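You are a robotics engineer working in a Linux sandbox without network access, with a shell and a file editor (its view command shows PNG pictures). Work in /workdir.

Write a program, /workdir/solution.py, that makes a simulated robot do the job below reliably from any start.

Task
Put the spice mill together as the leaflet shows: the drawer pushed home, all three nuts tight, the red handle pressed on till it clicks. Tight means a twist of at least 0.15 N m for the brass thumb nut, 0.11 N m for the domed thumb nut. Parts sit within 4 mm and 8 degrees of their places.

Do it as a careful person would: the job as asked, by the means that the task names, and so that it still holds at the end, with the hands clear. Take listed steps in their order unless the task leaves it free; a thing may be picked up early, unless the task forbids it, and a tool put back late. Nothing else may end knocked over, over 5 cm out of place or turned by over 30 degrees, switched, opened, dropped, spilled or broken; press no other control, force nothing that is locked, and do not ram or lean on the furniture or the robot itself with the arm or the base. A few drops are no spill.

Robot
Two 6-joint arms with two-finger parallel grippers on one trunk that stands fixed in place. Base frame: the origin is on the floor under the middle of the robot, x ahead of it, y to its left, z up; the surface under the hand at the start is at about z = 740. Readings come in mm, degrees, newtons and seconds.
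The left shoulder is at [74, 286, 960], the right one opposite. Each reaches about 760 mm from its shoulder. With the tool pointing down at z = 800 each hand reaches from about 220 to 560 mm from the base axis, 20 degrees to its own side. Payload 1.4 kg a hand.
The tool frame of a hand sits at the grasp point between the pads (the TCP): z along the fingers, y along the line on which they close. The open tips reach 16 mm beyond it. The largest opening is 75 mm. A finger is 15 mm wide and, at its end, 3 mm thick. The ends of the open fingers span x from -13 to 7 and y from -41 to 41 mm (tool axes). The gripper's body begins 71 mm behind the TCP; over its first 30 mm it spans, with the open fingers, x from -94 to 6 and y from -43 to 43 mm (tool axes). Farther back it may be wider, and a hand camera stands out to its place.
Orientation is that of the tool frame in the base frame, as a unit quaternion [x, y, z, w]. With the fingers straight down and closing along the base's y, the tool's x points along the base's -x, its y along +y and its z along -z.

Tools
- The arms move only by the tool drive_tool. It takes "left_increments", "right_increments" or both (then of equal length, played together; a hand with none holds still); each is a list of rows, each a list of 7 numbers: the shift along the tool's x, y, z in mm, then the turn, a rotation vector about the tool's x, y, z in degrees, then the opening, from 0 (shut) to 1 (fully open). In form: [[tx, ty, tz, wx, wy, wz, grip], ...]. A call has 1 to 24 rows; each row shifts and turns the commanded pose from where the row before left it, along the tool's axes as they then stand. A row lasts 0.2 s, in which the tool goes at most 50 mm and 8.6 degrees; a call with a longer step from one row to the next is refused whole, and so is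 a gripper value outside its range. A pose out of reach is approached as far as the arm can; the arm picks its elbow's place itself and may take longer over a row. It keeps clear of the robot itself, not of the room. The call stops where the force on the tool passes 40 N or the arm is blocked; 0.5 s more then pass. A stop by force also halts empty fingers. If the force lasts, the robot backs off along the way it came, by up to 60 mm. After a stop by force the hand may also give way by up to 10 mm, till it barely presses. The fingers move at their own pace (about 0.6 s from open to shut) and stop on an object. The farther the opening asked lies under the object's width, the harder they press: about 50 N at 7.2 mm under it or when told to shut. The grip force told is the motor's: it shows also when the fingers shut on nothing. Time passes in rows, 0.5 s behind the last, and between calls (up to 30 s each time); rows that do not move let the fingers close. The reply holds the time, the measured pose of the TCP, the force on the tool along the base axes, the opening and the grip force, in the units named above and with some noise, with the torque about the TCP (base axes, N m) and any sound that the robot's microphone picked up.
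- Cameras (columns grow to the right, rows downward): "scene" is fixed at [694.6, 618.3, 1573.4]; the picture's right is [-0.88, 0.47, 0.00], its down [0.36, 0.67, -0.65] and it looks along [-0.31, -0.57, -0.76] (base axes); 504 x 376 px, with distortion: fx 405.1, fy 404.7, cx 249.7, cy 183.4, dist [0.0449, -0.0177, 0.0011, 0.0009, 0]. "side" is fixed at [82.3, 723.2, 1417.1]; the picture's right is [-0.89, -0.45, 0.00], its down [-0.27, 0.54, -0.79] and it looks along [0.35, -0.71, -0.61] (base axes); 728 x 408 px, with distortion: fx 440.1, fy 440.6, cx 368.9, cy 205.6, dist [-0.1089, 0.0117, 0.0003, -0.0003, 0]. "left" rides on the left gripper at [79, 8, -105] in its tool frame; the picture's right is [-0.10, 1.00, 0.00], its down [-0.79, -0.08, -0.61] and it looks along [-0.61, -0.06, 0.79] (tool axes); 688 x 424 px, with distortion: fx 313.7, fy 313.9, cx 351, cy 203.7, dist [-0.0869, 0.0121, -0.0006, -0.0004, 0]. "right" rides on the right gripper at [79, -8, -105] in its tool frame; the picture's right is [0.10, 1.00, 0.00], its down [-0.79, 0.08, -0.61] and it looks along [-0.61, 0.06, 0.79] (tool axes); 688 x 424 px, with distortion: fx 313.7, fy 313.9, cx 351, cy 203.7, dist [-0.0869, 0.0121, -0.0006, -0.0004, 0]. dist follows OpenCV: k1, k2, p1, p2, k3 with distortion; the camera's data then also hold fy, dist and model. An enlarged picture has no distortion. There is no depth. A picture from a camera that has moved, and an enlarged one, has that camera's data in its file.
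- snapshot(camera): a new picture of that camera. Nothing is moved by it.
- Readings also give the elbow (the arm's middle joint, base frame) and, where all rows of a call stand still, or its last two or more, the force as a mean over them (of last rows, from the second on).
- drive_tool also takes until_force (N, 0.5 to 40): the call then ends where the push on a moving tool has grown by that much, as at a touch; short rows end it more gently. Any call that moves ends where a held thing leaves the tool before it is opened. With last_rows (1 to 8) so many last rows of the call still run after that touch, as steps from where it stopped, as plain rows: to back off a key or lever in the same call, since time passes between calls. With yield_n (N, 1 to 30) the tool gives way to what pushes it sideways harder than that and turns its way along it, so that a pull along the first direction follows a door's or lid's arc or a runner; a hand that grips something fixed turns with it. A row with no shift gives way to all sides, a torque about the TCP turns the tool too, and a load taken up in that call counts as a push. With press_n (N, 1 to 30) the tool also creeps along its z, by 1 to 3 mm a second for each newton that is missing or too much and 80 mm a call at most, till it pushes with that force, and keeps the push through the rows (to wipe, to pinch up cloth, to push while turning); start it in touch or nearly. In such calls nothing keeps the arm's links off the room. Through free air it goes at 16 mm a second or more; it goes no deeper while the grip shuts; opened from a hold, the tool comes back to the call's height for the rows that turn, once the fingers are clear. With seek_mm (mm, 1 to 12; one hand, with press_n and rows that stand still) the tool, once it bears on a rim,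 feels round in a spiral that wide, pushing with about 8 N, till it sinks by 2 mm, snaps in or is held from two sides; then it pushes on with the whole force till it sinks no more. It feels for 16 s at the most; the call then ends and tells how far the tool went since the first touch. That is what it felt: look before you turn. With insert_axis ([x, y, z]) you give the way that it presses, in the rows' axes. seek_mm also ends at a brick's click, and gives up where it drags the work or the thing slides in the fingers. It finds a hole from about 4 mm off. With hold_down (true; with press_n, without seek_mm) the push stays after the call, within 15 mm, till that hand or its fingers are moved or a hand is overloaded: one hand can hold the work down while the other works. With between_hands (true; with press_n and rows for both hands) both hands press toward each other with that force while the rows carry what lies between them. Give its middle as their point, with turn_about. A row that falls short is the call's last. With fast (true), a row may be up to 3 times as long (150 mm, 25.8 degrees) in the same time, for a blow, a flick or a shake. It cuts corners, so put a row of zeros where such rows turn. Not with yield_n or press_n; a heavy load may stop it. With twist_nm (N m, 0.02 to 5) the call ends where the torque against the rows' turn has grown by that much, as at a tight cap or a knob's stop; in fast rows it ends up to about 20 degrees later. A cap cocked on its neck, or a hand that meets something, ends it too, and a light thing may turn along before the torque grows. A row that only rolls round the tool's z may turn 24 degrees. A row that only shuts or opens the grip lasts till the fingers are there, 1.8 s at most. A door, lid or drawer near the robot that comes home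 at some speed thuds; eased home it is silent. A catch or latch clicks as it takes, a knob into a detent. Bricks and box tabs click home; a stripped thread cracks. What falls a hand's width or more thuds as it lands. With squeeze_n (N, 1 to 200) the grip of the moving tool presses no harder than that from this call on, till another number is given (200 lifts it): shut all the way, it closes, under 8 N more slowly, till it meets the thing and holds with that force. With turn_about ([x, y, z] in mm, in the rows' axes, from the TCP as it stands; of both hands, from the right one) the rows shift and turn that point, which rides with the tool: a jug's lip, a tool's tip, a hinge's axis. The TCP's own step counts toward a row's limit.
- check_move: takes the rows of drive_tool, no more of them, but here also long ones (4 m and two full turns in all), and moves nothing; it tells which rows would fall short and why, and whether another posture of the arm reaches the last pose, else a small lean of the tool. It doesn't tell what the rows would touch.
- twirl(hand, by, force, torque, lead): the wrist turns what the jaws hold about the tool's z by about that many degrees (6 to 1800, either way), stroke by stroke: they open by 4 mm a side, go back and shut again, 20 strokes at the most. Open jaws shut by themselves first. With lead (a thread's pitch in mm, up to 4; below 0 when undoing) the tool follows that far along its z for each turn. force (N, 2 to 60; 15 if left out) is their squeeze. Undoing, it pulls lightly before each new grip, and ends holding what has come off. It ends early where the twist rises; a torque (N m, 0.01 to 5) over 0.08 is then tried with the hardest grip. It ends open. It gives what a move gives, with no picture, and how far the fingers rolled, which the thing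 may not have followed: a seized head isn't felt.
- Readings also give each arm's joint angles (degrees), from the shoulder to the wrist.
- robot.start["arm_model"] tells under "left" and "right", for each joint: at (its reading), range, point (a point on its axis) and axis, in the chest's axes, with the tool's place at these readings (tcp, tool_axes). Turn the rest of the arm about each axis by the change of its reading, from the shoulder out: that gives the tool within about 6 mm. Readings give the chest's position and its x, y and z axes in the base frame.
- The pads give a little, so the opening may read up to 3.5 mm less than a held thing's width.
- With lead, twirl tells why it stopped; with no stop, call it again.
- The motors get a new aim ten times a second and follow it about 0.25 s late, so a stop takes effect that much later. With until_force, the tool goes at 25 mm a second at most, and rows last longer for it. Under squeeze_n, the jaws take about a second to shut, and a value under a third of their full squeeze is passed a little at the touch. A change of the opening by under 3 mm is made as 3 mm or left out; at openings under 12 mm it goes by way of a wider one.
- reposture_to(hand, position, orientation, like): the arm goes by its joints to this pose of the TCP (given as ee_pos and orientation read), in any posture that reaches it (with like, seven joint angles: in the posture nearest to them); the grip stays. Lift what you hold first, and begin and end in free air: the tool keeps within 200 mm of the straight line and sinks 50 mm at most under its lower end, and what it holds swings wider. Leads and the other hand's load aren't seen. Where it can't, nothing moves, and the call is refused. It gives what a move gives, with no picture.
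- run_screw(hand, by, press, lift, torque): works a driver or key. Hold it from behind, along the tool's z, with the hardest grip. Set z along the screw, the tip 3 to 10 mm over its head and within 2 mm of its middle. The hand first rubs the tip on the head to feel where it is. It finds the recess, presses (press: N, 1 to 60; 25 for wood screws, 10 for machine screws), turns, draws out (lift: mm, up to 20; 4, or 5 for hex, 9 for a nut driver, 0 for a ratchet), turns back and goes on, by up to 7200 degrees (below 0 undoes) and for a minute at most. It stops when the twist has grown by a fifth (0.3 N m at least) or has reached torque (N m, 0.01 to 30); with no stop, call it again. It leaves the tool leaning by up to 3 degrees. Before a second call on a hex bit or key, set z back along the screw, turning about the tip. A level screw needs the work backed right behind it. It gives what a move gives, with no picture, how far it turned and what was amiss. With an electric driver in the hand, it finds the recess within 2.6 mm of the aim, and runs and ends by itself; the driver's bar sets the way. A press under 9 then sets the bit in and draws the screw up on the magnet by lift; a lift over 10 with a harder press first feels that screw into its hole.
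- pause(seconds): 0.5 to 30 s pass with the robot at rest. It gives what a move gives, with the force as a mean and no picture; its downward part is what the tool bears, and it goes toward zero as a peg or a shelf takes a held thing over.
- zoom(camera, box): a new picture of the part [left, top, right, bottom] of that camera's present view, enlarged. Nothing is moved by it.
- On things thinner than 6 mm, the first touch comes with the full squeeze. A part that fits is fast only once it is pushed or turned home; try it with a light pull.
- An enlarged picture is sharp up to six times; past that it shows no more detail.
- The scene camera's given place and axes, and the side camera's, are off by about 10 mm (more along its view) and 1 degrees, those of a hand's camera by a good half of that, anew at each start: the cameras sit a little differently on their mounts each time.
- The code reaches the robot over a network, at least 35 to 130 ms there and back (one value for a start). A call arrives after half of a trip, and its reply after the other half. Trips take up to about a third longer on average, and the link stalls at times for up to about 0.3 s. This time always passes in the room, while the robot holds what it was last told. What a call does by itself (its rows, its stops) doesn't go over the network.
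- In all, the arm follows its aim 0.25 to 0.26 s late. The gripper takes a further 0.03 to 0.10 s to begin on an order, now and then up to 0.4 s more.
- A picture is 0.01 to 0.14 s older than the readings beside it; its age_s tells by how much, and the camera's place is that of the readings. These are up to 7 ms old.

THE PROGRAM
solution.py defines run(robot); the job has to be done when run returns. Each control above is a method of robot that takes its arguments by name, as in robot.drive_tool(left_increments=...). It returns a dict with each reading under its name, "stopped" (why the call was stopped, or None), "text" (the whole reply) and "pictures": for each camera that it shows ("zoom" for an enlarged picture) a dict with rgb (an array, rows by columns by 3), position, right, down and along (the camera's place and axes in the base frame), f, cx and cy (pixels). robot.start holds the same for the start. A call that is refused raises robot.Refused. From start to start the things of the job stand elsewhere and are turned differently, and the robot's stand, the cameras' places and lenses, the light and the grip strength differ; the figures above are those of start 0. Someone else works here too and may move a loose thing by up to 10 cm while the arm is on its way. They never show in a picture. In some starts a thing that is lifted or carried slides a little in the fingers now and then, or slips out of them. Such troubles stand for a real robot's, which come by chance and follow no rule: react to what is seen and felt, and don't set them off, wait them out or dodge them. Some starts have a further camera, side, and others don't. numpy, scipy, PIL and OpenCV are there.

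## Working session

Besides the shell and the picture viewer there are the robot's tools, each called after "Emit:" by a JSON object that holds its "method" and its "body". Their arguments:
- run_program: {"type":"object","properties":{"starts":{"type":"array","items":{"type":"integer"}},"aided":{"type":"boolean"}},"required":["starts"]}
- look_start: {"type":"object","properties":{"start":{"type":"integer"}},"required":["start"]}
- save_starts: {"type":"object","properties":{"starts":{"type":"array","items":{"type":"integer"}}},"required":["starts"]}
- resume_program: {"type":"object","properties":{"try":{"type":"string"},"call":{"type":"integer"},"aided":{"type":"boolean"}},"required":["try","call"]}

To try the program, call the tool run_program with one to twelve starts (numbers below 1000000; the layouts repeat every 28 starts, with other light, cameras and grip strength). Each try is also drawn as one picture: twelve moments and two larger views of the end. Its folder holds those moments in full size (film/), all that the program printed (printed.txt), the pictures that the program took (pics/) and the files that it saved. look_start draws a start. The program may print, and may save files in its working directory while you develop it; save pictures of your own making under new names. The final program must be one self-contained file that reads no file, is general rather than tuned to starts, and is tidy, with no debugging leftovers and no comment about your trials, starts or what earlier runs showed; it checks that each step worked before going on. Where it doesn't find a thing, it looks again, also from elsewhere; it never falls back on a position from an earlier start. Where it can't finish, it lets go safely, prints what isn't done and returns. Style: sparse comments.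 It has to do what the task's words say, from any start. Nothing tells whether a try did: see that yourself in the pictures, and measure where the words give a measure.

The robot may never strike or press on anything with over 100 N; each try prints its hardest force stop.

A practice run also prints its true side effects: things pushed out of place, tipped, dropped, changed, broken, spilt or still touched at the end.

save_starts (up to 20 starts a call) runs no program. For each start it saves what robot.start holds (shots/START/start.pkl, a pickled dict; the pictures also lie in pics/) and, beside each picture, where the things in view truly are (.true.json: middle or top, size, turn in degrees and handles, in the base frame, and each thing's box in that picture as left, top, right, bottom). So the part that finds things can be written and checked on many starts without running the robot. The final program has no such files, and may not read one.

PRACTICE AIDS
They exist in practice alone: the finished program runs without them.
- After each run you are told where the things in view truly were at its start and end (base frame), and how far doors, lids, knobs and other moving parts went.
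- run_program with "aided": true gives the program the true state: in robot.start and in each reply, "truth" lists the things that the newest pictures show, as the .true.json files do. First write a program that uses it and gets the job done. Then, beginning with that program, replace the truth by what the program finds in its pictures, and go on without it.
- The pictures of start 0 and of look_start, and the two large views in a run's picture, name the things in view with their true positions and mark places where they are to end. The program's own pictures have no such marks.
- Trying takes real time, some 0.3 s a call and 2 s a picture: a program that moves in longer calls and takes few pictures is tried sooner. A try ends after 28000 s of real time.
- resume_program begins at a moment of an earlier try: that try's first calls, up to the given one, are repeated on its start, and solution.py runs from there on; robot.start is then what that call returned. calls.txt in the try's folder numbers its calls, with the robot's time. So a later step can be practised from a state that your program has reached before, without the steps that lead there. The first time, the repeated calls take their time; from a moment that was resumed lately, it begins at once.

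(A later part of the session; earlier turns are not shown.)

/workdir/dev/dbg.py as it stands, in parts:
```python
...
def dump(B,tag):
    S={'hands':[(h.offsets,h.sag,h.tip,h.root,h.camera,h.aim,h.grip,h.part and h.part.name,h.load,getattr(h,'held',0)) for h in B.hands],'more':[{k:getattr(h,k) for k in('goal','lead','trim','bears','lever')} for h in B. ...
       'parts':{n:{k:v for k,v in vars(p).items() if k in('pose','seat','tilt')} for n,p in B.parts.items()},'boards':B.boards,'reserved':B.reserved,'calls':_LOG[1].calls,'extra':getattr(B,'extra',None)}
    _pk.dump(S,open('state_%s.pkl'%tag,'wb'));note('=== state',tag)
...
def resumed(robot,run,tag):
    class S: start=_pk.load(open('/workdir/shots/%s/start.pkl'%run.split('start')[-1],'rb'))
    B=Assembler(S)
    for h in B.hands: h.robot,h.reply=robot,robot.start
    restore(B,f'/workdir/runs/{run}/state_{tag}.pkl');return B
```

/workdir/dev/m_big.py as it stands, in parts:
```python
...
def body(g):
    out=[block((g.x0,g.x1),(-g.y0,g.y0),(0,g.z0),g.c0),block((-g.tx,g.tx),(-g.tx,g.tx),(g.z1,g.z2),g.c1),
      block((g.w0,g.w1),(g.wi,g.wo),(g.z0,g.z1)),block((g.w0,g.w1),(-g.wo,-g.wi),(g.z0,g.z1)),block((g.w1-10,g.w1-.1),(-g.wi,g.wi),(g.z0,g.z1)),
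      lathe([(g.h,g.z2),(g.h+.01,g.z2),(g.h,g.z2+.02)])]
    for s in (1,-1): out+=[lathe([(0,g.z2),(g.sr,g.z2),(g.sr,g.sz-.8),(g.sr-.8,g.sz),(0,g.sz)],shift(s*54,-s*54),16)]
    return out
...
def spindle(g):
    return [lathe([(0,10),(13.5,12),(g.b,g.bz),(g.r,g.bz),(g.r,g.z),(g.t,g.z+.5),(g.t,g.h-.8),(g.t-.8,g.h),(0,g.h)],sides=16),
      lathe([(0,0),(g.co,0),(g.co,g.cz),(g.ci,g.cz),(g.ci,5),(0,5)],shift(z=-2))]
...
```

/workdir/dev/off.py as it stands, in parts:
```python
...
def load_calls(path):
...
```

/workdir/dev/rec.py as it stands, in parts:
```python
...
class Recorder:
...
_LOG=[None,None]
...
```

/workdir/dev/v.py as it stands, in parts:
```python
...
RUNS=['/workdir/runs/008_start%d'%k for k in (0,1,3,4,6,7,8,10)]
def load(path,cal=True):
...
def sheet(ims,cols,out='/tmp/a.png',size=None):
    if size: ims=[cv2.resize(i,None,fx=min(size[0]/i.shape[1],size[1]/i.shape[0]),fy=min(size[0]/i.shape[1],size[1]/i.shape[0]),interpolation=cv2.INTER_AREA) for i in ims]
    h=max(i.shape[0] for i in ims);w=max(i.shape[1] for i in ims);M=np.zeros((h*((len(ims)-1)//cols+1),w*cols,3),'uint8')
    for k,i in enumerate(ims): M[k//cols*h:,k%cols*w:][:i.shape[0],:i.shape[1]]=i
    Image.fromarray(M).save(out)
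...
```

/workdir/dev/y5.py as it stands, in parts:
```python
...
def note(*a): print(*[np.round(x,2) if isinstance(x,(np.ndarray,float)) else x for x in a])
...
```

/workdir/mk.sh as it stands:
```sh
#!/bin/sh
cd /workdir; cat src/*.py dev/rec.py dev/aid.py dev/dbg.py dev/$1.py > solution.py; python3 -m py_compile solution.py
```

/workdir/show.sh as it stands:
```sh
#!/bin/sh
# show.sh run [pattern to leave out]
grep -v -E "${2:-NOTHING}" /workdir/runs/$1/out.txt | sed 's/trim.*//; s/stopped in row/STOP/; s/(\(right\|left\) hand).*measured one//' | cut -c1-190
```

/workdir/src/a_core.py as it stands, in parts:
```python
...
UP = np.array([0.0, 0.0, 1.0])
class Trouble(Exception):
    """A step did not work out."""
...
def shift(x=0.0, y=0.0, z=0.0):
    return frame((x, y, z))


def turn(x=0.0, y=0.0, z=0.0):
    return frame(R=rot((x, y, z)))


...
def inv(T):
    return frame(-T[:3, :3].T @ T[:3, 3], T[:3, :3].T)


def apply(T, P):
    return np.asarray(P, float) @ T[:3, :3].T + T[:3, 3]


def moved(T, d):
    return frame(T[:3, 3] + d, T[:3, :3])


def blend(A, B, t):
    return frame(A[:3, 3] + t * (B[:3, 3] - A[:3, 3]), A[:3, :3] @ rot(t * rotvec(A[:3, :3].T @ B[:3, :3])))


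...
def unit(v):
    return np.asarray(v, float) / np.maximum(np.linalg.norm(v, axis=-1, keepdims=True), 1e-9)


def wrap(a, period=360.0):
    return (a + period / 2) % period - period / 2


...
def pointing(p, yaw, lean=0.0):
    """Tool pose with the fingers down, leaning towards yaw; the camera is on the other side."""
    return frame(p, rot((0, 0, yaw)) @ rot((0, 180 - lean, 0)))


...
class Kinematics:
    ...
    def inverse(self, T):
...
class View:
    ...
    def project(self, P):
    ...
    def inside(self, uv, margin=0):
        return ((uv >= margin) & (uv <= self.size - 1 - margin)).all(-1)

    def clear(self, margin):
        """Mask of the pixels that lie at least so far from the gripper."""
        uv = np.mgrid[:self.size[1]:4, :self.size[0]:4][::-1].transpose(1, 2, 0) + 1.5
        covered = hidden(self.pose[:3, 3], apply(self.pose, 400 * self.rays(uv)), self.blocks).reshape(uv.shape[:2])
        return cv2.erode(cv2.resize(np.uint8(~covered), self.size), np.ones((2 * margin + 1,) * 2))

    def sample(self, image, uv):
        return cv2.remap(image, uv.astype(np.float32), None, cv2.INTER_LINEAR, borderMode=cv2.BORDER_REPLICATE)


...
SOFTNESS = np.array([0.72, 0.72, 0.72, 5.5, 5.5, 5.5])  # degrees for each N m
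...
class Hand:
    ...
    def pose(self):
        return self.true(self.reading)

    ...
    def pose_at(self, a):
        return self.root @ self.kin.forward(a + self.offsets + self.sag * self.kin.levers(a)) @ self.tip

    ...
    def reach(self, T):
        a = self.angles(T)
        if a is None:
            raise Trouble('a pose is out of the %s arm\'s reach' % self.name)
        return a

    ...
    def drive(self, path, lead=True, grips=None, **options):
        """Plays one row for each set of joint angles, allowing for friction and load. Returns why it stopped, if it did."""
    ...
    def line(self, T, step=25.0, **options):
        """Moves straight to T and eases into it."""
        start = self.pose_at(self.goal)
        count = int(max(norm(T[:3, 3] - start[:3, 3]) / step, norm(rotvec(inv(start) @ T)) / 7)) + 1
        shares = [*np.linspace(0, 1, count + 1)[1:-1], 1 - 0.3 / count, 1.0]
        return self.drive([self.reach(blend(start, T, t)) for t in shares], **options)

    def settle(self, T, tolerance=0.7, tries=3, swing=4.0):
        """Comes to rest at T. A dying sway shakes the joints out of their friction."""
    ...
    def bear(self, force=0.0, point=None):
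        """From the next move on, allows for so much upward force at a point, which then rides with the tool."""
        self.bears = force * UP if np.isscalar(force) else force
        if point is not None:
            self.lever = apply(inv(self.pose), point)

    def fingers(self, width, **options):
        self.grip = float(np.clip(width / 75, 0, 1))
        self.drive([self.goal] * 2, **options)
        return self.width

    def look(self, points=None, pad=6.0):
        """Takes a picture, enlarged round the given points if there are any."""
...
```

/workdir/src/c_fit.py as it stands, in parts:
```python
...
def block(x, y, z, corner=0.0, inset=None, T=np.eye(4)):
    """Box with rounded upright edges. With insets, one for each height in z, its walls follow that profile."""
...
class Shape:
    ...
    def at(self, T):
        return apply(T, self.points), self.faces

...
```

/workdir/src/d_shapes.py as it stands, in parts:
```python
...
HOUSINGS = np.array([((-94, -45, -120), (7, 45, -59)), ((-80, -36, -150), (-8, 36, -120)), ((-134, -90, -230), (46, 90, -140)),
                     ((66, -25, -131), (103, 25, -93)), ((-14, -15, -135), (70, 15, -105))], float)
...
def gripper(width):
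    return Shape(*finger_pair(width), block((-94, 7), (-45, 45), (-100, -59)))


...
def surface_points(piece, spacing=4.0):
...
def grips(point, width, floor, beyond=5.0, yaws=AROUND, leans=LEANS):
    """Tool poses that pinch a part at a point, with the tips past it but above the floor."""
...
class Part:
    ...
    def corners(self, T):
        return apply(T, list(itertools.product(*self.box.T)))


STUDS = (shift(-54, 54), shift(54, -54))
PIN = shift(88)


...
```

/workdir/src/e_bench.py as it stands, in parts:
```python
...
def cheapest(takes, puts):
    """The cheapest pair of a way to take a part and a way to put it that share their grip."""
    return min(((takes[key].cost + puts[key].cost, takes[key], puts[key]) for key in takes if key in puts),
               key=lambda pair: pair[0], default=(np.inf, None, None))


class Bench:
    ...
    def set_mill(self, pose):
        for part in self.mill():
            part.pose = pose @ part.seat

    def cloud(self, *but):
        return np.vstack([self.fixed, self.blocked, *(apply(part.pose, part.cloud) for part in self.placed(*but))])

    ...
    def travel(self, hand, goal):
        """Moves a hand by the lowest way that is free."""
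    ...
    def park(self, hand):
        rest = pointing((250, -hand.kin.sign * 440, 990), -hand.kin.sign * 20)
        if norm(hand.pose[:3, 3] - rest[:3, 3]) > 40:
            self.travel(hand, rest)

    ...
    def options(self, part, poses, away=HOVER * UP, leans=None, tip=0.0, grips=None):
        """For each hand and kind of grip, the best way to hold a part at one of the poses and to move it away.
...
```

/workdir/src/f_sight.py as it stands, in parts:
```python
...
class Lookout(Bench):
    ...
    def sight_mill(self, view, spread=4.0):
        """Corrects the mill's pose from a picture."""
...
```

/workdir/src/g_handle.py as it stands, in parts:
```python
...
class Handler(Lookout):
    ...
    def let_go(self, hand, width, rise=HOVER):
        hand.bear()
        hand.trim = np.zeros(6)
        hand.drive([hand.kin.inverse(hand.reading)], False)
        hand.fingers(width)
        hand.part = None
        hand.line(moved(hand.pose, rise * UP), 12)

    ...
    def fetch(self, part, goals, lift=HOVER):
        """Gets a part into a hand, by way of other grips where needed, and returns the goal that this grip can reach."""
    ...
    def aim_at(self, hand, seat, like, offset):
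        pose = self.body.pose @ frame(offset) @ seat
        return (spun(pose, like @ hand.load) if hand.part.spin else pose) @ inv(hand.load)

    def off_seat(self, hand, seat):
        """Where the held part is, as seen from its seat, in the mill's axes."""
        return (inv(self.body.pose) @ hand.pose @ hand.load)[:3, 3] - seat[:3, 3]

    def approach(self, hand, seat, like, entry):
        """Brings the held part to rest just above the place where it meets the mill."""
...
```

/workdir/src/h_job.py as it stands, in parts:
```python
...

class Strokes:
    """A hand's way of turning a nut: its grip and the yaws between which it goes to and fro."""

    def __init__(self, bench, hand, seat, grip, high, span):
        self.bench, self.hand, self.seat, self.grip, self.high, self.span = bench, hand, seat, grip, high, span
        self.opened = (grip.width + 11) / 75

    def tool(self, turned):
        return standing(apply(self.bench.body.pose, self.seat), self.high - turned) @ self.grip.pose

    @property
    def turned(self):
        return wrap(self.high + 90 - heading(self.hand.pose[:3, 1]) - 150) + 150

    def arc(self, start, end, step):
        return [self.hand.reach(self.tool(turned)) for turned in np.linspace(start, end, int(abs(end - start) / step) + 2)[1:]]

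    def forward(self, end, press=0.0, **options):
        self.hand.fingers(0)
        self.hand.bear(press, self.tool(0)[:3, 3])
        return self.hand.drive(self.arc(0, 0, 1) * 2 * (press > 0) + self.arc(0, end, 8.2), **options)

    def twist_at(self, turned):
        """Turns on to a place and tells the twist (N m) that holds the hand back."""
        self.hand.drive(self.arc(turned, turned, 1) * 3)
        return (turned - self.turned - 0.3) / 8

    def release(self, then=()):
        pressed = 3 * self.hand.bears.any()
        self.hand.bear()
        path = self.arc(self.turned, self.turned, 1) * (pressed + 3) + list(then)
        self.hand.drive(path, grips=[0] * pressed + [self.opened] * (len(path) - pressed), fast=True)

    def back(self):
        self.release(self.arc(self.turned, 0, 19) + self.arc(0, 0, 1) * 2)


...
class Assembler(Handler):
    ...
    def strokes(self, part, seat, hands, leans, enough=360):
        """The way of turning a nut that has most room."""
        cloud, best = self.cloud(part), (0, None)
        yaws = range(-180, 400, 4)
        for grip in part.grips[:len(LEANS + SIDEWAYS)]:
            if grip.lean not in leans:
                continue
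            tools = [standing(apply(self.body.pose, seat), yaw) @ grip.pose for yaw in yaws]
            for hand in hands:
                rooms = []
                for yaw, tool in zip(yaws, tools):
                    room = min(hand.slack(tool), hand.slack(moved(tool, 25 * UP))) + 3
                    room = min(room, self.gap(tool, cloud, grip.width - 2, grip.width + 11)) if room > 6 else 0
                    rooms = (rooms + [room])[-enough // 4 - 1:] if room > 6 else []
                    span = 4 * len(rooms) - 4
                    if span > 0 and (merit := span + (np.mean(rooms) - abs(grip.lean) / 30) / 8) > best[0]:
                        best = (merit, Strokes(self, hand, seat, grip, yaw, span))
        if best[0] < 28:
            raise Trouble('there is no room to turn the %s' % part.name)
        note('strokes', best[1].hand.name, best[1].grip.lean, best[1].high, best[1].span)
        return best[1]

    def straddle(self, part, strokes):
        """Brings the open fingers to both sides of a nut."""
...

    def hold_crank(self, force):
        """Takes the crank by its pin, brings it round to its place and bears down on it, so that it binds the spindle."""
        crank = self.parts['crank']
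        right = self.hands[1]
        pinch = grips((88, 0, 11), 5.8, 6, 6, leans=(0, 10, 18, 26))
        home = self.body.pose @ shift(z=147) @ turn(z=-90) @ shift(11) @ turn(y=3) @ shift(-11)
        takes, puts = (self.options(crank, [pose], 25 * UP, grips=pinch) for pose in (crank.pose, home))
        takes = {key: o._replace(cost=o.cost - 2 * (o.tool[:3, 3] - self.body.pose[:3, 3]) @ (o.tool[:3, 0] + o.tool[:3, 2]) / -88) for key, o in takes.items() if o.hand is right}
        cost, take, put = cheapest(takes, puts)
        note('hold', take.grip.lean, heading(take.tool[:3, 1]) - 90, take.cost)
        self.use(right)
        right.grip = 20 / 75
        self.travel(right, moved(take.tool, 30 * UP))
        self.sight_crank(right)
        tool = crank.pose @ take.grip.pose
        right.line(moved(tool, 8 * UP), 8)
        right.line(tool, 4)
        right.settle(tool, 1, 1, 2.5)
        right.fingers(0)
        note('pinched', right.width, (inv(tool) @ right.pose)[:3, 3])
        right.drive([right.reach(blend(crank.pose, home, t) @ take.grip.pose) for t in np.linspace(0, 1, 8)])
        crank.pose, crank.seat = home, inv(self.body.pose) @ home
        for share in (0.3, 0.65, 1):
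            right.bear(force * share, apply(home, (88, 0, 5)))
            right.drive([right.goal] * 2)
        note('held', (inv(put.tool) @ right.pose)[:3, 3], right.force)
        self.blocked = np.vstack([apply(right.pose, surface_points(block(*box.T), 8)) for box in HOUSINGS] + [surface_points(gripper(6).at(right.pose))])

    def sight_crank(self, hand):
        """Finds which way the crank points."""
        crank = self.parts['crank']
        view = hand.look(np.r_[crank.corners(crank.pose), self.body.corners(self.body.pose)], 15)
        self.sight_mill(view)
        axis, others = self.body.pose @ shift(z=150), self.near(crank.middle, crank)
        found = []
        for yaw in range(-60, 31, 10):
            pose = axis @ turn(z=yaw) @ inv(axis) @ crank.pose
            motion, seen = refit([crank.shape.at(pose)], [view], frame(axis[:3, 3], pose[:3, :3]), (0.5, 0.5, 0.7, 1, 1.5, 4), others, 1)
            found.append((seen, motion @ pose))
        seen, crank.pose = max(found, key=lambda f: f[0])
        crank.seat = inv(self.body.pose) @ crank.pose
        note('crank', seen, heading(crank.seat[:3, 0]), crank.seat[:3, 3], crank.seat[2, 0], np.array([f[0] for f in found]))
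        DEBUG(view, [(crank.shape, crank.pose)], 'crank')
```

```bash
cd /workdir; python3 - <<'E'
import re
s=open('src/h_job.py').read()
a=s.index('    def hold_crank');b=s.index('    def sight_crank')
s=s[:a]+'''    def hold_crank(self, force):
        """Takes the crank by the end of its arm, brings it round to its place and bears down on it, so that it binds the spindle."""
        crank, hand = self.parts['crank'], self.hands[1]
        ends = grips((85, 0, 3), 13.4, -20, 8, (180,), (34, 42, 50)) + grips((85, 0, 3), 13.4, -20, 8, (0,), (-50, -60))
        sagging = shift(11) @ turn(y=3) @ shift(-11)
        self.sight_crank(hand)
        home = self.body.pose @ CRANK @ sagging
        takes, puts = (self.options(crank, [pose], 25 * UP, grips=ends) for pose in (crank.pose, home))
        cost, take, put = cheapest({key: option for key, option in takes.items() if option.hand is hand}, puts)
        note('hold', take.grip.lean, take.cost, put.cost)
        hand.grip = 34 / 75
        self.travel(hand, moved(take.tool, 30 * UP))
        self.sight_crank(hand)
        tool = crank.pose @ take.grip.pose
        hand.line(tool, 8)
        hand.settle(tool, 1.5, 1, 2.5)
        hand.fingers(0)
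        note('pinched', hand.width, (inv(tool) @ hand.pose)[:3, 3])
        home = self.body.pose @ CRANK @ sagging
        hand.drive([hand.reach(blend(crank.pose, home, t) @ take.grip.pose) for t in np.linspace(0, 1, 8)])
        crank.pose, crank.seat = home, inv(self.body.pose) @ home
        for share in (0.3, 0.65, 1):
            hand.bear(force * share, apply(home, (85, 0, 3)))
            hand.drive([hand.goal] * 2)
        note('held', (hand.pose - home @ take.grip.pose)[:3, 3], hand.force)
        self.blocked = np.vstack([apply(hand.pose, surface_points(block(*box.T), 8)) for box in HOUSINGS] + [surface_points(gripper(13).at(hand.pose))])

'''+s[b:]
s=s.replace("cloud, best = self.cloud(part), (0, None)","cloud, best = self.cloud(part, *(self.parts[name] for name in ('spindle', 'crank') if not any(seat[:2]))), (0, None)")
open('src/h_job.py','w').write(s)
s=open('src/d_shapes.py').read()
s=s.replace("PIN = shift(88)\n","CRANK = shift(z=147) @ turn(z=-90)\nPIN = shift(88)\n")
open('src/d_shapes.py','w').write(s)
E
cat > dev/r2.py <<'E'
def run(robot):
    robot=_LOG[1]=Recorder(robot)
    B=resumed(robot,'022_start1','dome');part=B.parts['domed nut'];left,hand=B.hands;_LOG[1].calls=649
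    try:
        part.seat=shift(z=163.3);B.set_mill(B.body.pose);hand.bear(0)
        hand.line(B.body.pose@shift(z=184)@pointing((0,0,0),60),20);hand.line(moved(hand.pose,25*UP))
        B.hold_crank(10)
        S=B.strokes(part,(0,0,164.8),[left],(42,50,60),60)
        B.straddle(part,S);dump(B,'straddled')
        def tell():
            left.look(part.corners(part.pose),60)
            T={t['name'][:6]:t for t in robot.truth}
            note('rel',wrap(T['domed ']['yaw']-T['burr s']['yaw']),[(n,t['centre'],t['yaw'],t['tilt']) for n,t in T.items() if n in ('iron c','burr s','wooden')],left.width)
        def roll(): return (left.kin.inverse(left.reading)-left.goal)[5]
        for P in (6,10,14,18):
            hand.bear(P);hand.drive([hand.goal]*3)
            S.forward(0);L=[];Q=[];R=[];Z=[]
            for a in range(0,S.span+1,6): L.append(S.twist_at(a));Q.append(left.reply['left_ft_torque'][2]);R.append(roll());Z.append(left.reply['left_ft_torque']@left.pose[:3,2])
            note('P',P,hand.force,left.force,'\n',np.array([L,Q,R,Z]))
            S.back();tell()
    except Exception:
        import traceback;note(traceback.format_exc())
E
./mk.sh r2
```

```text
(no output)
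```

Emit:
{"method": "resume_program", "body": {"try": "022_start1", "call": 649, "aided": true}}

```text
start 1: the program ran to its end; ended at 1410 s after 79 calls; force stops 0; side effects: mill crank is still touched; picture: runs/026_start1/film.png
truly, at the start (base frame, mm): wooden mill body middle [573.0, -106.0, 790.0], turned -94.0 degrees; mill drawer middle [420.0, -442.0, 771.0], turned -24.0 degrees; ring burr middle [512.0, 47.0, 764.0], turned -117.0 degrees; burr spindle middle [642.0, 88.0, 814.0], turned -89.0 degrees; iron hopper middle [554.0, 312.0, 775.0], turned 74.0 degrees; washer middle [431.0, 170.0, 759.0], turned -89.0 degrees; washer middle [430.0, 230.0, 759.0], turned -89.0 degrees; white spacer middle [629.0, -307.0, 756.0], turned -85.0 degrees; brass setting wheel middle [440.0, -185.0, 744.0], turned -118.0 degrees; iron crank middle [564.0, -357.0, 771.0], turned -90.0 degrees; brass thumb nut middle [596.0, 108.0, 760.0], turned -84.0 degrees; brass thumb nut middle [473.0, 128.0, 760.0], turned 96.0 degrees; domed thumb nut middle [376.0, -210.0, 751.0], turned 1.0 degrees; red crank handle middle [408.0, -327.0, 763.0], turned 44.0 degrees; green parts board middle [539.0, -405.0, 749.0], turned -90.0 degrees; cream parts board middle [541.0, 191.0, 760.0], turned -89.0 degrees
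truly, at the end (base frame, mm): wooden mill body middle [428.0, -162.0, 790.0], turned -90.0 degrees; mill drawer middle [400.0, -162.0, 773.0], turned -90.0 degrees; ring burr middle [426.0, -162.0, 814.0], turned -134.0 degrees; burr spindle middle [427.0, -163.0, 855.0], turned 97.0 degrees; iron hopper middle [427.0, -162.0, 841.0], turned -45.0 degrees; washer middle [373.0, -107.0, 821.0], turned -91.0 degrees; washer middle [481.0, -215.0, 821.0], turned -90.0 degrees; white spacer middle [427.0, -162.0, 872.0], turned -74.0 degrees; brass setting wheel middle [428.0, -163.0, 883.0], turned -137.0 degrees; iron crank middle [427.0, -207.0, 894.0], turned -91.0 degrees; brass thumb nut middle [373.0, -108.0, 833.0], turned -26.0 degrees; brass thumb nut middle [480.0, -216.0, 833.0], turned 47.0 degrees; domed thumb nut middle [428.0, -164.0, 916.0], turned -126.0 degrees; red crank handle middle [408.0, -327.0, 763.0], turned 44.0 degrees; green parts board middle [539.0, -405.0, 749.0], turned -90.0 degrees; cream parts board middle [540.0, 191.0, 760.0], turned -89.0 degrees
```

```bash
cd /workdir; ./show.sh 026_start1
```

```text
[652 1306s] mill 0.6 [-0.4  -1.02  0.12] [ 0.09  0.17 -0.29]
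[652 1306s] crank 0.79 -117.21 [  0.19  -0.06 147.39] 0.02 [0.27 0.29 0.79 0.78 0.75 0.73 0.29 0.28 0.24 0.26]
[652 1306s] hold 34 1.29 1.67
[654 1310s] mill 0.68 [-1.2  -0.36  0.2 ] [-0.03  0.16  0.2 ]
[654 1310s] crank 0.78 -117.28 [  0.17  -0.05 147.33] -0.04 [0.27 0.28 0.3  0.35 0.41 0.77 0.78 0.77 0.37 0.36]
[657 1318s] pinched 13.2 [2.38 0.49 2.98]
[661 1323s] held [-1.25 -0.85 -7.91] [ 3.6 -0.9  6.5]
[661 1323s] strokes left 60 -24 60
[663 1329s] mill 0.46 [ 0.58  2.33 -0.42] [ 0.61 -0.2  -1.46]
[663 1329s] verify domed nut 0.68 [ 0.06 -0.31  0.03] [-0.16 -0.27 -0.02]
[664 1331s] === state straddled
[678 1348s] P 6 [-0.2  0.   2.2] [-0.9  0.6 -0.1] 
 [[-0.03  0.02 -0.01 -0.05 -0.01 -0.02 -0.01  0.01  0.01 -0.03  0.02]
 [-0.01  0.03  0.02  0.04  0.02  0.05  0.05  0.    0.04  0.05  0.05]
 [ 0.12 -0.06  0.08  0.15 -0.07 -0.23 -0.3  -0.59 -0.55 -0.44 -0.79]
 [ 0.09  0.03 -0.02 -0.03 -0.11 -0.05 -0.05 -0.12 -0.09 -0.09 -0.11]]
[680 1351s] rel 154.0 [('wooden', [428.0, -162.0, 790.0], -90.0, 0), ('burr s', [428.0, -162.0, 854.0], -96.0, 1), ('iron c', [427.0, -206.0, 896.0], -90.0, 5)] 33.5
[694 1368s] P 10 [ 1.3 -0.2  6. ] [ 0.   0.5 -0.3] 
 [[-0.06 -0.01 -0.03 -0.01 -0.02 -0.05 -0.01 -0.    0.02 -0.   -0.01]
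 [ 0.    0.03  0.01  0.03  0.03  0.02  0.01  0.04  0.05  0.04  0.08]
 [ 0.03  0.08  0.15 -0.11 -0.17 -0.14 -0.35 -0.5  -0.63 -0.66 -0.66]
 [ 0.09  0.02  0.01 -0.03 -0.07 -0.02 -0.1  -0.11 -0.2  -0.14 -0.15]]
[696 1371s] rel 154.0 [('wooden', [428.0, -162.0, 790.0], -90.0, 0), ('burr s', [427.0, -163.0, 854.0], -156.0, 1), ('iron c', [427.0, -206.0, 895.0], -91.0, 5)] 33.5
[710 1388s] P 14 [1.5 0.  9. ] [ 0.1 -0.8 -0.6] 
 [[-0.06  0.   -0.01  0.01  0.   -0.01 -0.    0.02  0.02  0.03  0.03]
 [ 0.    0.03  0.03  0.01  0.02  0.03  0.07  0.07  0.01  0.04  0.04]
 [ 0.25  0.11  0.13 -0.08 -0.24 -0.2  -0.53 -0.72 -0.82 -0.9  -0.98]
 [ 0.06  0.04 -0.03 -0.06 -0.04 -0.05 -0.06 -0.1  -0.09 -0.13 -0.11]]
[712 1390s] rel 146.0 [('wooden', [428.0, -162.0, 790.0], -90.0, 0), ('burr s', [427.0, -163.0, 855.0], 151.0, 2), ('iron c', [427.0, -206.0, 895.0], -91.0, 6)] 33.5
[726 1408s] P 18 [ 2.2  0.1 11.4] [ 0.3 -0.5 -0.1] 
 [[-0.1   0.01  0.01  0.01  0.02  0.04  0.03  0.04  0.05  0.02  0.04]
 [-0.07  0.11  0.1   0.08  0.06  0.02 -0.01  0.1   0.07  0.05  0.03]
 [ 0.41 -0.1  -0.2  -0.39 -0.53 -0.79 -0.78 -1.02 -1.07 -1.14 -1.38]
 [ 0.05  0.01 -0.06 -0.01 -0.12 -0.08 -0.03 -0.14 -0.13 -0.16 -0.15]]
[728 1410s] rel 137.0 [('wooden', [428.0, -162.0, 790.0], -90.0, 0), ('burr s', [427.0, -163.0, 855.0], 97.0, 2), ('iron c', [427.0, -207.0, 894.0], -91.0, 7)] 33.5
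```

```bash
cd /workdir; python3 - <<'E'
s=open('src/h_job.py').read()
a=s.index('    def forward(self, end');b=s.index('    def release(self')
s=s[:a]+'''    @property
    def lag(self):
        return (self.hand.kin.inverse(self.hand.reading) - self.hand.goal)[5]

    def probe(self):
        """Takes hold and turns a little. Tells the twist (N m) that holds the wrist back."""
        self.hand.fingers(0)
        if abs(self.hand.width + 1 - self.grip.width) > 3:
            self.release()
            raise Trouble('the fingers missed a nut')
        slack = self.lag
        self.hand.drive(self.arc(0, PROBE, 5) + self.arc(PROBE, PROBE, 1))
        note('probe', slack, self.lag, (slack - self.lag) / SOFTNESS[5] / np.cos(np.radians(self.grip.lean)))
        return (slack - self.lag) / SOFTNESS[5] / np.cos(np.radians(self.grip.lean))

    def forward(self, start, **options):
        return self.hand.drive(self.arc(start, self.span, 8.2), **options)

'''+s[b:]
s=s.replace("class Strokes:","PROBE = 10.0\n\n\nclass Strokes:")
s=s.replace("    def hold_crank(",'''    def tighten(self, part, strokes, needed, most):
        """Turns a nut on until the wrist feels the needed twist, by so many degrees at most."""
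        turned = 0.0
        for count in itertools.count(1):
            twist = strokes.probe()
            if twist > needed:
                return
            if twist < 0.07:
                strokes.forward(PROBE, twist_nm=0.17)
            turned += strokes.turned
            note('stroke', count, turned)
            strokes.back()
            if turned > most or count > 60:
                raise Trouble('the %s does not come tight' % part.name)
            if count % 4 == 0:
                self.sight_mill(strokes.hand.look(self.body.corners(self.body.pose)), 2.5)
                strokes.hand.line(strokes.tool(0))

    def hold_crank(''')
open('src/h_job.py','w').write(s)
E
cat > dev/r2.py <<'E'
def run(robot):
    robot=_LOG[1]=Recorder(robot)
    B=resumed(robot,'026_start1','straddled');part=B.parts['domed nut'];left,hand=B.hands;crank=B.parts['crank']
    try:
        S=Strokes(B,left,(0,0,164.8),next(g for g in part.grips if g.lean==60),-24,60)
        def tell(h=left):
            h.look(part.corners(part.pose),90)
            T={t['name'][:6]:t for t in robot.truth}
            note('rel',wrap(T['domed ']['yaw']-T['burr s']['yaw']),[(n,t['centre'],t['yaw'],t['tilt']) for n,t in T.items() if n in ('iron c','burr s','wooden','red cr')],h.width)
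        for P in (17,24): hand.bear(P);hand.drive([hand.goal]*3)
        note('held',hand.force,hand.pose[:3,3]-hand.pose_at(hand.goal)[:3,3])
        for k in range(3):
            S.probe();S.forward(PROBE);S.back();tell()
        left.line(moved(left.pose,25*UP));B.blocked=np.zeros((0,3))
        for P in (16,8,0): hand.bear(P);hand.drive([hand.goal]*3)
        tell();B.park(left)
        B.let_go(hand,34,30);B.sight_crank(hand);dump(B,'tight')
        part=B.parts['handle'];seat=crank.seat@PIN@shift(z=8.6)
        goals=B.options(part,[B.body.pose@seat],30*UP);goal=B.fetch(part,goals);hand=goal.hand
        B.approach(hand,seat,goal.tool,15);dump(B,'above')
        part=B.parts['domed nut']
        for h in (10,6,2):
            hand.line(B.aim_at(hand,seat,goal.tool,h*UP),3);note('down',h,B.off_seat(hand,seat),hand.force)
        tell(hand)
        for P in (3,6,9,12,15,18,21,24):
            hand.bear(P,apply(B.body.pose@seat,(0,0,15)));hand.drive([hand.goal]*3);note('press',P,B.off_seat(hand,seat),hand.force,hand.width)
        tell(hand)
    except Exception:
        import traceback;note(traceback.format_exc())
E
./mk.sh r2
```

```text
(no output)
```

Emit:
{"method": "resume_program", "body": {"try": "026_start1", "call": 664, "aided": true}}

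```text
start 1: the program ran to its end; ended at 1431 s after 57 calls; force stops 0; side effects: mill knob is still touched; picture: runs/027_start1/film.png
truly, at the start (base frame, mm): wooden mill body middle [573.0, -106.0, 790.0], turned -94.0 degrees; mill drawer middle [420.0, -442.0, 771.0], turned -24.0 degrees; ring burr middle [512.0, 47.0, 764.0], turned -117.0 degrees; burr spindle middle [642.0, 88.0, 814.0], turned -89.0 degrees; iron hopper middle [554.0, 312.0, 775.0], turned 74.0 degrees; washer middle [431.0, 170.0, 759.0], turned -89.0 degrees; washer middle [430.0, 230.0, 759.0], turned -89.0 degrees; white spacer middle [629.0, -307.0, 756.0], turned -85.0 degrees; brass setting wheel middle [440.0, -185.0, 744.0], turned -118.0 degrees; iron crank middle [564.0, -357.0, 771.0], turned -90.0 degrees; brass thumb nut middle [596.0, 108.0, 760.0], turned -84.0 degrees; brass thumb nut middle [473.0, 128.0, 760.0], turned 96.0 degrees; domed thumb nut middle [376.0, -210.0, 751.0], turned 1.0 degrees; red crank handle middle [408.0, -327.0, 763.0], turned 44.0 degrees; green parts board middle [539.0, -405.0, 749.0], turned -90.0 degrees; cream parts board middle [541.0, 191.0, 760.0], turned -89.0 degrees
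truly, at the end (base frame, mm): wooden mill body middle [428.0, -162.0, 790.0], turned -90.0 degrees; mill drawer middle [400.0, -163.0, 773.0], turned -90.0 degrees; ring burr middle [427.0, -162.0, 814.0], turned -134.0 degrees; burr spindle middle [427.0, -163.0, 855.0], turned 177.0 degrees; iron hopper middle [428.0, -163.0, 841.0], turned -45.0 degrees; washer middle [373.0, -107.0, 821.0], turned -91.0 degrees; washer middle [481.0, -216.0, 821.0], turned -90.0 degrees; brass setting wheel middle [428.0, -164.0, 883.0], turned -138.0 degrees; iron crank middle [425.0, -207.0, 893.0], turned -93.0 degrees; brass thumb nut middle [373.0, -108.0, 833.0], turned -26.0 degrees; brass thumb nut middle [481.0, -216.0, 833.0], turned 47.0 degrees; domed thumb nut middle [428.0, -165.0, 916.0], turned -48.0 degrees; red crank handle middle [423.0, -253.0, 897.0], turned -94.0 degrees; green parts board middle [539.0, -405.0, 749.0], turned -90.0 degrees; leaflet middle [839.0, -93.0, 873.0], turned -93.0 degrees
```

```bash
cd /workdir; ./show.sh 027_start1
```

```text
[666 1334s] held [ 2.9  1.8 17.3] [ -2.95  -2.39 -13.51]
[668 1337s] probe -0.07 -0.6 0.19
[671 1342s] rel 136.0 [('wooden', [428.0, -162.0, 790.0], -90.0, 0), ('burr s', [428.0, -163.0, 855.0], -63.0, 2), ('iron c', [427.0, -206.0, 894.0], -91.0, 8), ('red cr', [408.0, -327.0, 76
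[673 1344s] probe 0.38 0.49 -0.04
[676 1349s] rel 135.0 [('wooden', [428.0, -162.0, 790.0], -90.0, 0), ('burr s', [428.0, -163.0, 855.0], -118.0, 2), ('iron c', [427.0, -206.0, 894.0], -92.0, 8), ('red cr', [408.0, -327.0, 7
[678 1352s] probe 0.29 0.48 -0.07
[681 1356s] rel 135.0 [('wooden', [428.0, -162.0, 790.0], -90.0, 0), ('burr s', [427.0, -163.0, 855.0], -177.0, 2), ('iron c', [427.0, -207.0, 893.0], -92.0, 8), ('red cr', [408.0, -327.0, 7
[686 1362s] rel 136.0 [('wooden', [428.0, -162.0, 790.0], -90.0, 0), ('burr s', [427.0, -163.0, 855.0], -179.0, 2), ('iron c', [428.0, -206.0, 895.0], -90.0, 6), ('red cr', [408.0, -327.0, 7
[691 1371s] mill 0.71 [-1.   -1.91 -0.15] [-0.09  0.22  1.43]
[691 1371s] crank 0.75 -89.92 [  0.43  -0.1  147.63] -0.07 [0.22 0.27 0.23 0.32 0.37 0.75 0.75 0.72 0.48 0.34]
[691 1371s] === state tight
[691 1371s] route handle right 90 3.61 0.62 False [358.36 -25.41 753.07] 0.0
[693 1384s] inspect handle 0.86 [21.36 -2.19  0.57] [ 0.1  -0.01 89.57]
[693 1384s] route handle right -60 1.62 2.92 True [ 412.85 -259.49  889.97] 1.0
[695 1389s] inspect handle 0.87 [0.52 1.17 1.37] [-0.18 -0.23  0.18]
[700 1398s] pick handle right -60 off [ 1.98 -0.48  2.04] [ 1.74 -0.78  1.43] width 24.6 [-0.3 -0.6  0.2]
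[703 1406s] load handle 0.86 [-0.14 -0.07 -0.71] [-0.   -0.97  0.03]
[703 1406s] mill 0.66 [-1.34 -1.04 -0.56] [-0.09  0.28 -0.02]
[708 1416s] load handle 0.89 [-0.03  0.01 -0.03] [0.01 0.01 0.  ]
[708 1416s] mill 0.57 [-0.35  0.64  0.16] [-0.06  0.09 -0.08]
[708 1416s] above [ 0.18  0.22 17.2 ] 
[708 1416s] === state above
[709 1418s] down 10 [ 1.08 -0.24 11.1 ] [ 0.4 -0.4  0.4]
[710 1419s] down 6 [-0.04 -0.14  5.95] [0.5 0.7 0.8]
[711 1420s] down 2 [ 0.48 -0.07  1.83] [-0.1  0.7  0.6]
[712 1420s] rel 136.0 [('wooden', [428.0, -162.0, 790.0], -90.0, 0), ('burr s', [427.0, -163.0, 855.0], -180.0, 1), ('iron c', [428.0, -206.0, 896.0], -90.0, 5), ('red cr', [428.0, -254.0, 9
[713 1422s] press 3 [-1.5   0.27 -4.  ] [ 0.  -0.6  1.8] 24.6
[714 1423s] press 6 [-2.34 -0.3  -5.95] [ 0.4 -1.   4.9] 24.6
[715 1424s] press 9 [-3.13 -0.71 -7.99] [0.3 0.2 6.2] 24.6
[716 1425s] press 12 [-4.18 -1.28 -9.37] [-0.9 -0.2  9.3] 24.6
[717 1427s] press 15 [ -4.49  -0.76 -11.1 ] [ 0.6 -0.3 11.1] 24.6
[718 1428s] press 18 [ -5.59  -1.6  -12.54] [-0.2 -0.7 14.5] 24.6
[719 1429s] >> drive_tool heard: snap
[719 1429s] press 21 [ -5.58  -1.4  -14.48] [ 1.3 -0.2 15.7] 24.6
[720 1430s] press 24 [ -5.64  -1.41 -15.9 ] [ 1.2  0.3 18.8] 24.6
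[721 1430s] rel 135.0 [('wooden', [428.0, -162.0, 790.0], -90.0, 0), ('burr s', [427.0, -163.0, 855.0], 177.0, 2), ('iron c', [425.0, -207.0, 893.0], -93.0, 8), ('red cr', [423.0, -253.0, 89
```

```bash
cd /workdir/dev; export OMP_NUM_THREADS=1; cat > y7.py <<'E'
from v import *
C=load_calls('/workdir/runs/027_start1')
for k,(n,a,r) in enumerate(C[:20]):
    if n=='drive_tool':
        rows=np.array(a.get('left_increments',a.get('right_increments')))
        print(664+k,'L' if 'left_increments' in a else 'R',len(rows),rows[:,3:6].sum(0),r['left_joint angles'] if 'left_joint angles' in r else r.get('left_joint_angles'),r['left_grip_width'],r['left_ft_torque'],r['left_contact_force'],r['right_contact_force'],r['stopped'])
E
python3 y7.py; cd ..; for r in 023 024; do ./show.sh ${r}_start1 | cut -c1-170 | head -14; done
```

```text
665 R 3 [-3.2   2.48  1.98] [58.3, 37.5, 0.0, 86.3, 1.9, 118.5, 20.3] 33.8 [0.06, 0.02, 0.0] [0.2, -0.1, 0.0] [3.2, 0.4, 9.8] None
666 R 3 [-3.28  2.48  1.84] [58.3, 37.5, 0.0, 86.3, 1.9, 118.5, 20.3] 33.8 [0.0, -0.03, 0.01] [-0.3, -0.2, 1.1] [2.9, 1.8, 17.3] None
667 L 2 [0. 0. 0.] [58.3, 37.5, 0.0, 86.5, 1.5, 118.6, 20.3] 20.5 [0.08, 0.07, 0.04] [0.2, -0.4, 1.1] [3.2, 1.9, 15.6] None
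668 L 4 [ 8.9  -0.51  5.  ] [55.9, 35.0, 0.0, 91.6, -4.1, 108.8, 13.2] 20.8 [0.06, 0.05, 0.18] [-0.7, -0.8, 2.0] [2.3, 0.9, 16.5] None
669 L 7 [43.65 -0.27 24.8 ] [42.0, 38.5, 0.0, 84.4, 4.1, 53.7, -21.3] 20.8 [0.04, 0.15, 0.17] [-3.6, 2.5, -0.3] [2.2, 0.1, 17.1] None
670 L 9 [-52.53   0.72 -29.83] [58.2, 37.5, 0.0, 86.3, 1.8, 118.4, 19.9] 32.7 [0.0, -0.03, 0.03] [-1.1, 1.1, -0.6] [0.8, 2.2, 16.3] None
672 L 2 [0. 0. 0.] [58.2, 37.5, 0.0, 86.3, 1.7, 118.3, 20.0] 20.8 [0.07, 0.02, 0.03] [0.3, -0.6, -0.2] [3.2, 1.0, 17.0] None
673 L 4 [ 8.87 -0.45  5.04] [55.7, 34.9, 0.0, 91.8, -5.1, 108.4, 12.1] 20.5 [0.13, 0.0, 0.12] [0.2, -1.6, -0.2] [2.9, 0.1, 15.0] None
674 L 7 [43.65 -0.27 24.8 ] [42.1, 38.5, 0.0, 84.7, 2.9, 53.6, -21.2] 20.2 [0.04, 0.25, 0.1] [-2.1, 0.5, -0.6] [1.7, 2.7, 15.4] None
675 L 9 [-52.53   0.72 -29.83] [58.2, 37.3, 0.0, 86.8, 1.2, 118.2, 19.9] 33.2 [0.01, 0.0, 0.02] [-0.9, 1.1, -0.5] [3.8, 2.2, 15.7] None
677 L 2 [0. 0. 0.] [58.3, 37.7, 0.0, 86.2, 1.7, 118.8, 20.1] 20.5 [0.02, -0.07, -0.1] [-1.1, 0.8, 0.5] [1.8, 1.8, 14.6] None
678 L 4 [ 8.87 -0.45  5.04] [55.9, 35.0, 0.0, 92.0, -5.4, 108.6, 12.1] 20.2 [0.04, -0.03, 0.09] [-1.2, 1.7, 0.4] [2.4, 1.9, 16.7] None
679 L 7 [43.65 -0.27 24.8 ] [42.1, 38.5, 0.0, 84.7, 3.1, 53.8, -21.1] 20.2 [0.0, 0.16, 0.13] [-0.9, 0.1, -0.4] [2.4, 0.5, 16.5] None
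680 L 9 [-52.53   0.72 -29.83] [58.3, 37.4, 0.0, 86.5, 1.4, 118.4, 20.1] 33.2 [-0.03, 0.0, 0.01] [-0.1, 1.1, 0.1] [2.3, 1.2, 16.1] None
682 L 3 [ 0.62 -0.75  0.11] [58.2, 35.9, 0.0, 83.2, 6.3, 118.2, 19.8] 33.2 [-0.02, -0.06, 0.02] [-1.7, 2.2, -1.8] [1.8, 1.9, 15.8] None
683 R 3 [ 3.74 -2.83 -2.11] [58.3, 35.9, 0.0, 83.2, 6.2, 118.3, 19.8] 33.2 [-0.02, 0.0, 0.03] [-0.5, -0.7, 0.0] [1.0, 1.4, 10.9] None
[705 1364s] mill 0.58 [-0.61 -0.97 -0.22] [ 0.24  0.   -0.39]
[705 1364s] verify domed nut 0.8 [-0.16 -0.42  0.67] [ 0.56 -0.64 -0.09]
[705 1364s] rel 143.0 [('wooden', [428.0, -162.0, 790.0], -90.0), ('iron c', [398.0, -131.0, 897.0], 132.0)]
[719 1381s] F 15 0 None [ 0.08 -0.45  6.93] [-0.76 -0.76 -0.69 -1.05 -0.51 -0.93 -0.72 -0.69 -1.  ] [0.05 0.03 0.03 0.1  0.06 0.03 0.07 0.03 0.06] [  1.73   1.15 -13.2 ]
[725 1389s] mill 0.63 [-0.55  1.35  0.26] [-0.09  0.16  0.12]
[725 1389s] verify domed nut 0.74 [-0.12 -0.27  0.63] [ 0.18 -0.47 -0.17]
[725 1389s] rel 142.0 [('wooden', [428.0, -162.0, 790.0], -90.0), ('iron c', [444.0, -123.0, 897.0], 67.0)]
[739 1406s] F 15 3 None [ 3.45 -0.42  7.58] [-0.6  -0.25 -0.54 -0.56 -0.61 -1.03 -0.71 -0.67 -0.64] [-0.01  0.    0.03  0.03  0.01  0.06  0.06  0.03  0.  ] [ -2.79   0.17
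[745 1413s] mill 0.6 [-0.92  0.52  0.24] [0.24 0.31 0.18]
[745 1413s] verify domed nut 0.8 [ 0.13 -0.52  0.56] [ 0.57 -0.12  0.01]
[745 1413s] rel 143.0 [('wooden', [427.0, -162.0, 790.0], -90.0), ('iron c', [469.0, -153.0, 897.0], 13.0)]
[759 1431s] F 15 -3 None [-3.06 -1.8   8.71] [-0.85 -1.01 -0.7  -0.69 -0.76 -1.05 -0.73 -0.81 -0.9 ] [0.04 0.08 0.04 0.04 0.04 0.02 0.04 0.05 0.04] [  1.1   -0.34 -13.9 ]
[765 1438s] mill 0.57 [-0.15  0.59  0.23] [0.16 0.26 0.07]
[765 1438s] verify domed nut 0.82 [ 0.51 -0.78  1.01] [ 1.26 -0.16  0.16]
[655 1314s] shut in hand [-0.41 -0.07 22.61] 0.69 rel 155.0 [('burr s', -37.0), ('iron c', -117.0)] 20.8
[660 1319s] pressed in hand [-0.16 -0.17 21.98] 0.7 rel 155.0 [('burr s', -37.0), ('iron c', -116.0)] 20.8
[666 1326s] F 20 None [-0.3  -0.92  5.69] [-1.   -1.02 -1.16 -1.05 -1.24 -1.27] [0.06 0.04 0.09 0.04 0.03 0.08] [ -0.48  -0.15 -17.91]
[667 1326s] turned in hand [-0.08  0.13 21.87] 0.67 rel 149.0 [('burr s', -78.0), ('iron c', -120.0)] 20.8
[676 1340s] shut in hand [ 0.42 -0.02 24.69] 0.69 rel 148.0 [('burr s', -79.0), ('iron c', -120.0)] 20.5
[681 1344s] pressed in hand [ 0.56 -0.08 24.31] 0.71 rel 148.0 [('burr s', -79.0), ('iron c', -120.0)] 20.5
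[687 1352s] F 28 None [ 0.24 -1.13  7.82] [-0.86 -1.18 -1.31 -1.31 -1.22 -1.28] [0.05 0.11 0.11 0.09 0.06 0.11] [ -0.99  -0.38 -24.52]
[688 1352s] turned in hand [ 0.44  0.2  21.86] 0.71 rel 145.0 [('burr s', -114.0), ('iron c', -123.0)] 20.2
[696 1362s] shut in hand [ 1.17  0.06 23.87] 0.69 rel 146.0 [('burr s', -116.0), ('iron c', -124.0)] 20.8
[701 1367s] pressed in hand [ 1.35 -0.14 23.24] 0.71 rel 146.0 [('burr s', -116.0), ('iron c', -124.0)] 20.8
[707 1374s] F 34 None [ 0.22 -1.34 15.01] [-0.6  -0.03 -1.05 -1.29 -1.2  -1.15] [ 0.05 -0.03  0.09  0.06  0.08  0.1 ] [ -0.43   0.08 -27.93]
[708 1374s] turned in hand [ 0.55  0.   16.05] 0.67 rel 145.0 [('burr s', -145.0), ('iron c', -134.0)] 20.2
[718 1390s] shut in hand [ 0.69 -0.02 23.91] 0.66 rel 146.0 [('burr s', -147.0), ('iron c', -135.0)] 20.8
[723 1395s] pressed in hand [ 0.74 -0.2  18.73] 0.69 rel 145.0 [('burr s', -147.0), ('iron c', -135.0)] 20.8
```

```bash
cd /workdir/dev; export OMP_NUM_THREADS=1
cat > z1.py <<'E'
from v import *
ims=[]
for run in RUNS[:8:2]:
    H,V=load(run);S=[v for v in V if v.tag.startswith('survey')]
    x,y=np.meshgrid(np.arange(780,130,-1.25),np.arange(620,-860,-1.25),indexing='ij')
    P=np.dstack([x,y,np.full_like(x,752)]);L=[];W=[]
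    for v in S:
        uv=v.project(P);ok=v.sample(v.clear(4),uv)*v.inside(uv)
        d=unit(P-v.pose[:3,3]);W.append(ok*(-d[...,2])**1);L.append(v.sample(v.rgb,uv))
    W=np.array(W);L=np.array(L);k=W.argmax(0)
    im=np.take_along_axis(L,k[None,...,None],0)[0]*(W.max(0)>0)[...,None]
    cnt=(W>0.55).sum(0)
    ims.append(im.astype('uint8'))
ims[-1]=cv2.applyColorMap(np.uint8(np.minimum(cnt,8)*31),cv2.COLORMAP_JET)[...,::-1]//2+ims[-1]//2
sheet(ims,1,size=(1000,440))
E
python3 z1.py
```

```text
(no output)
```

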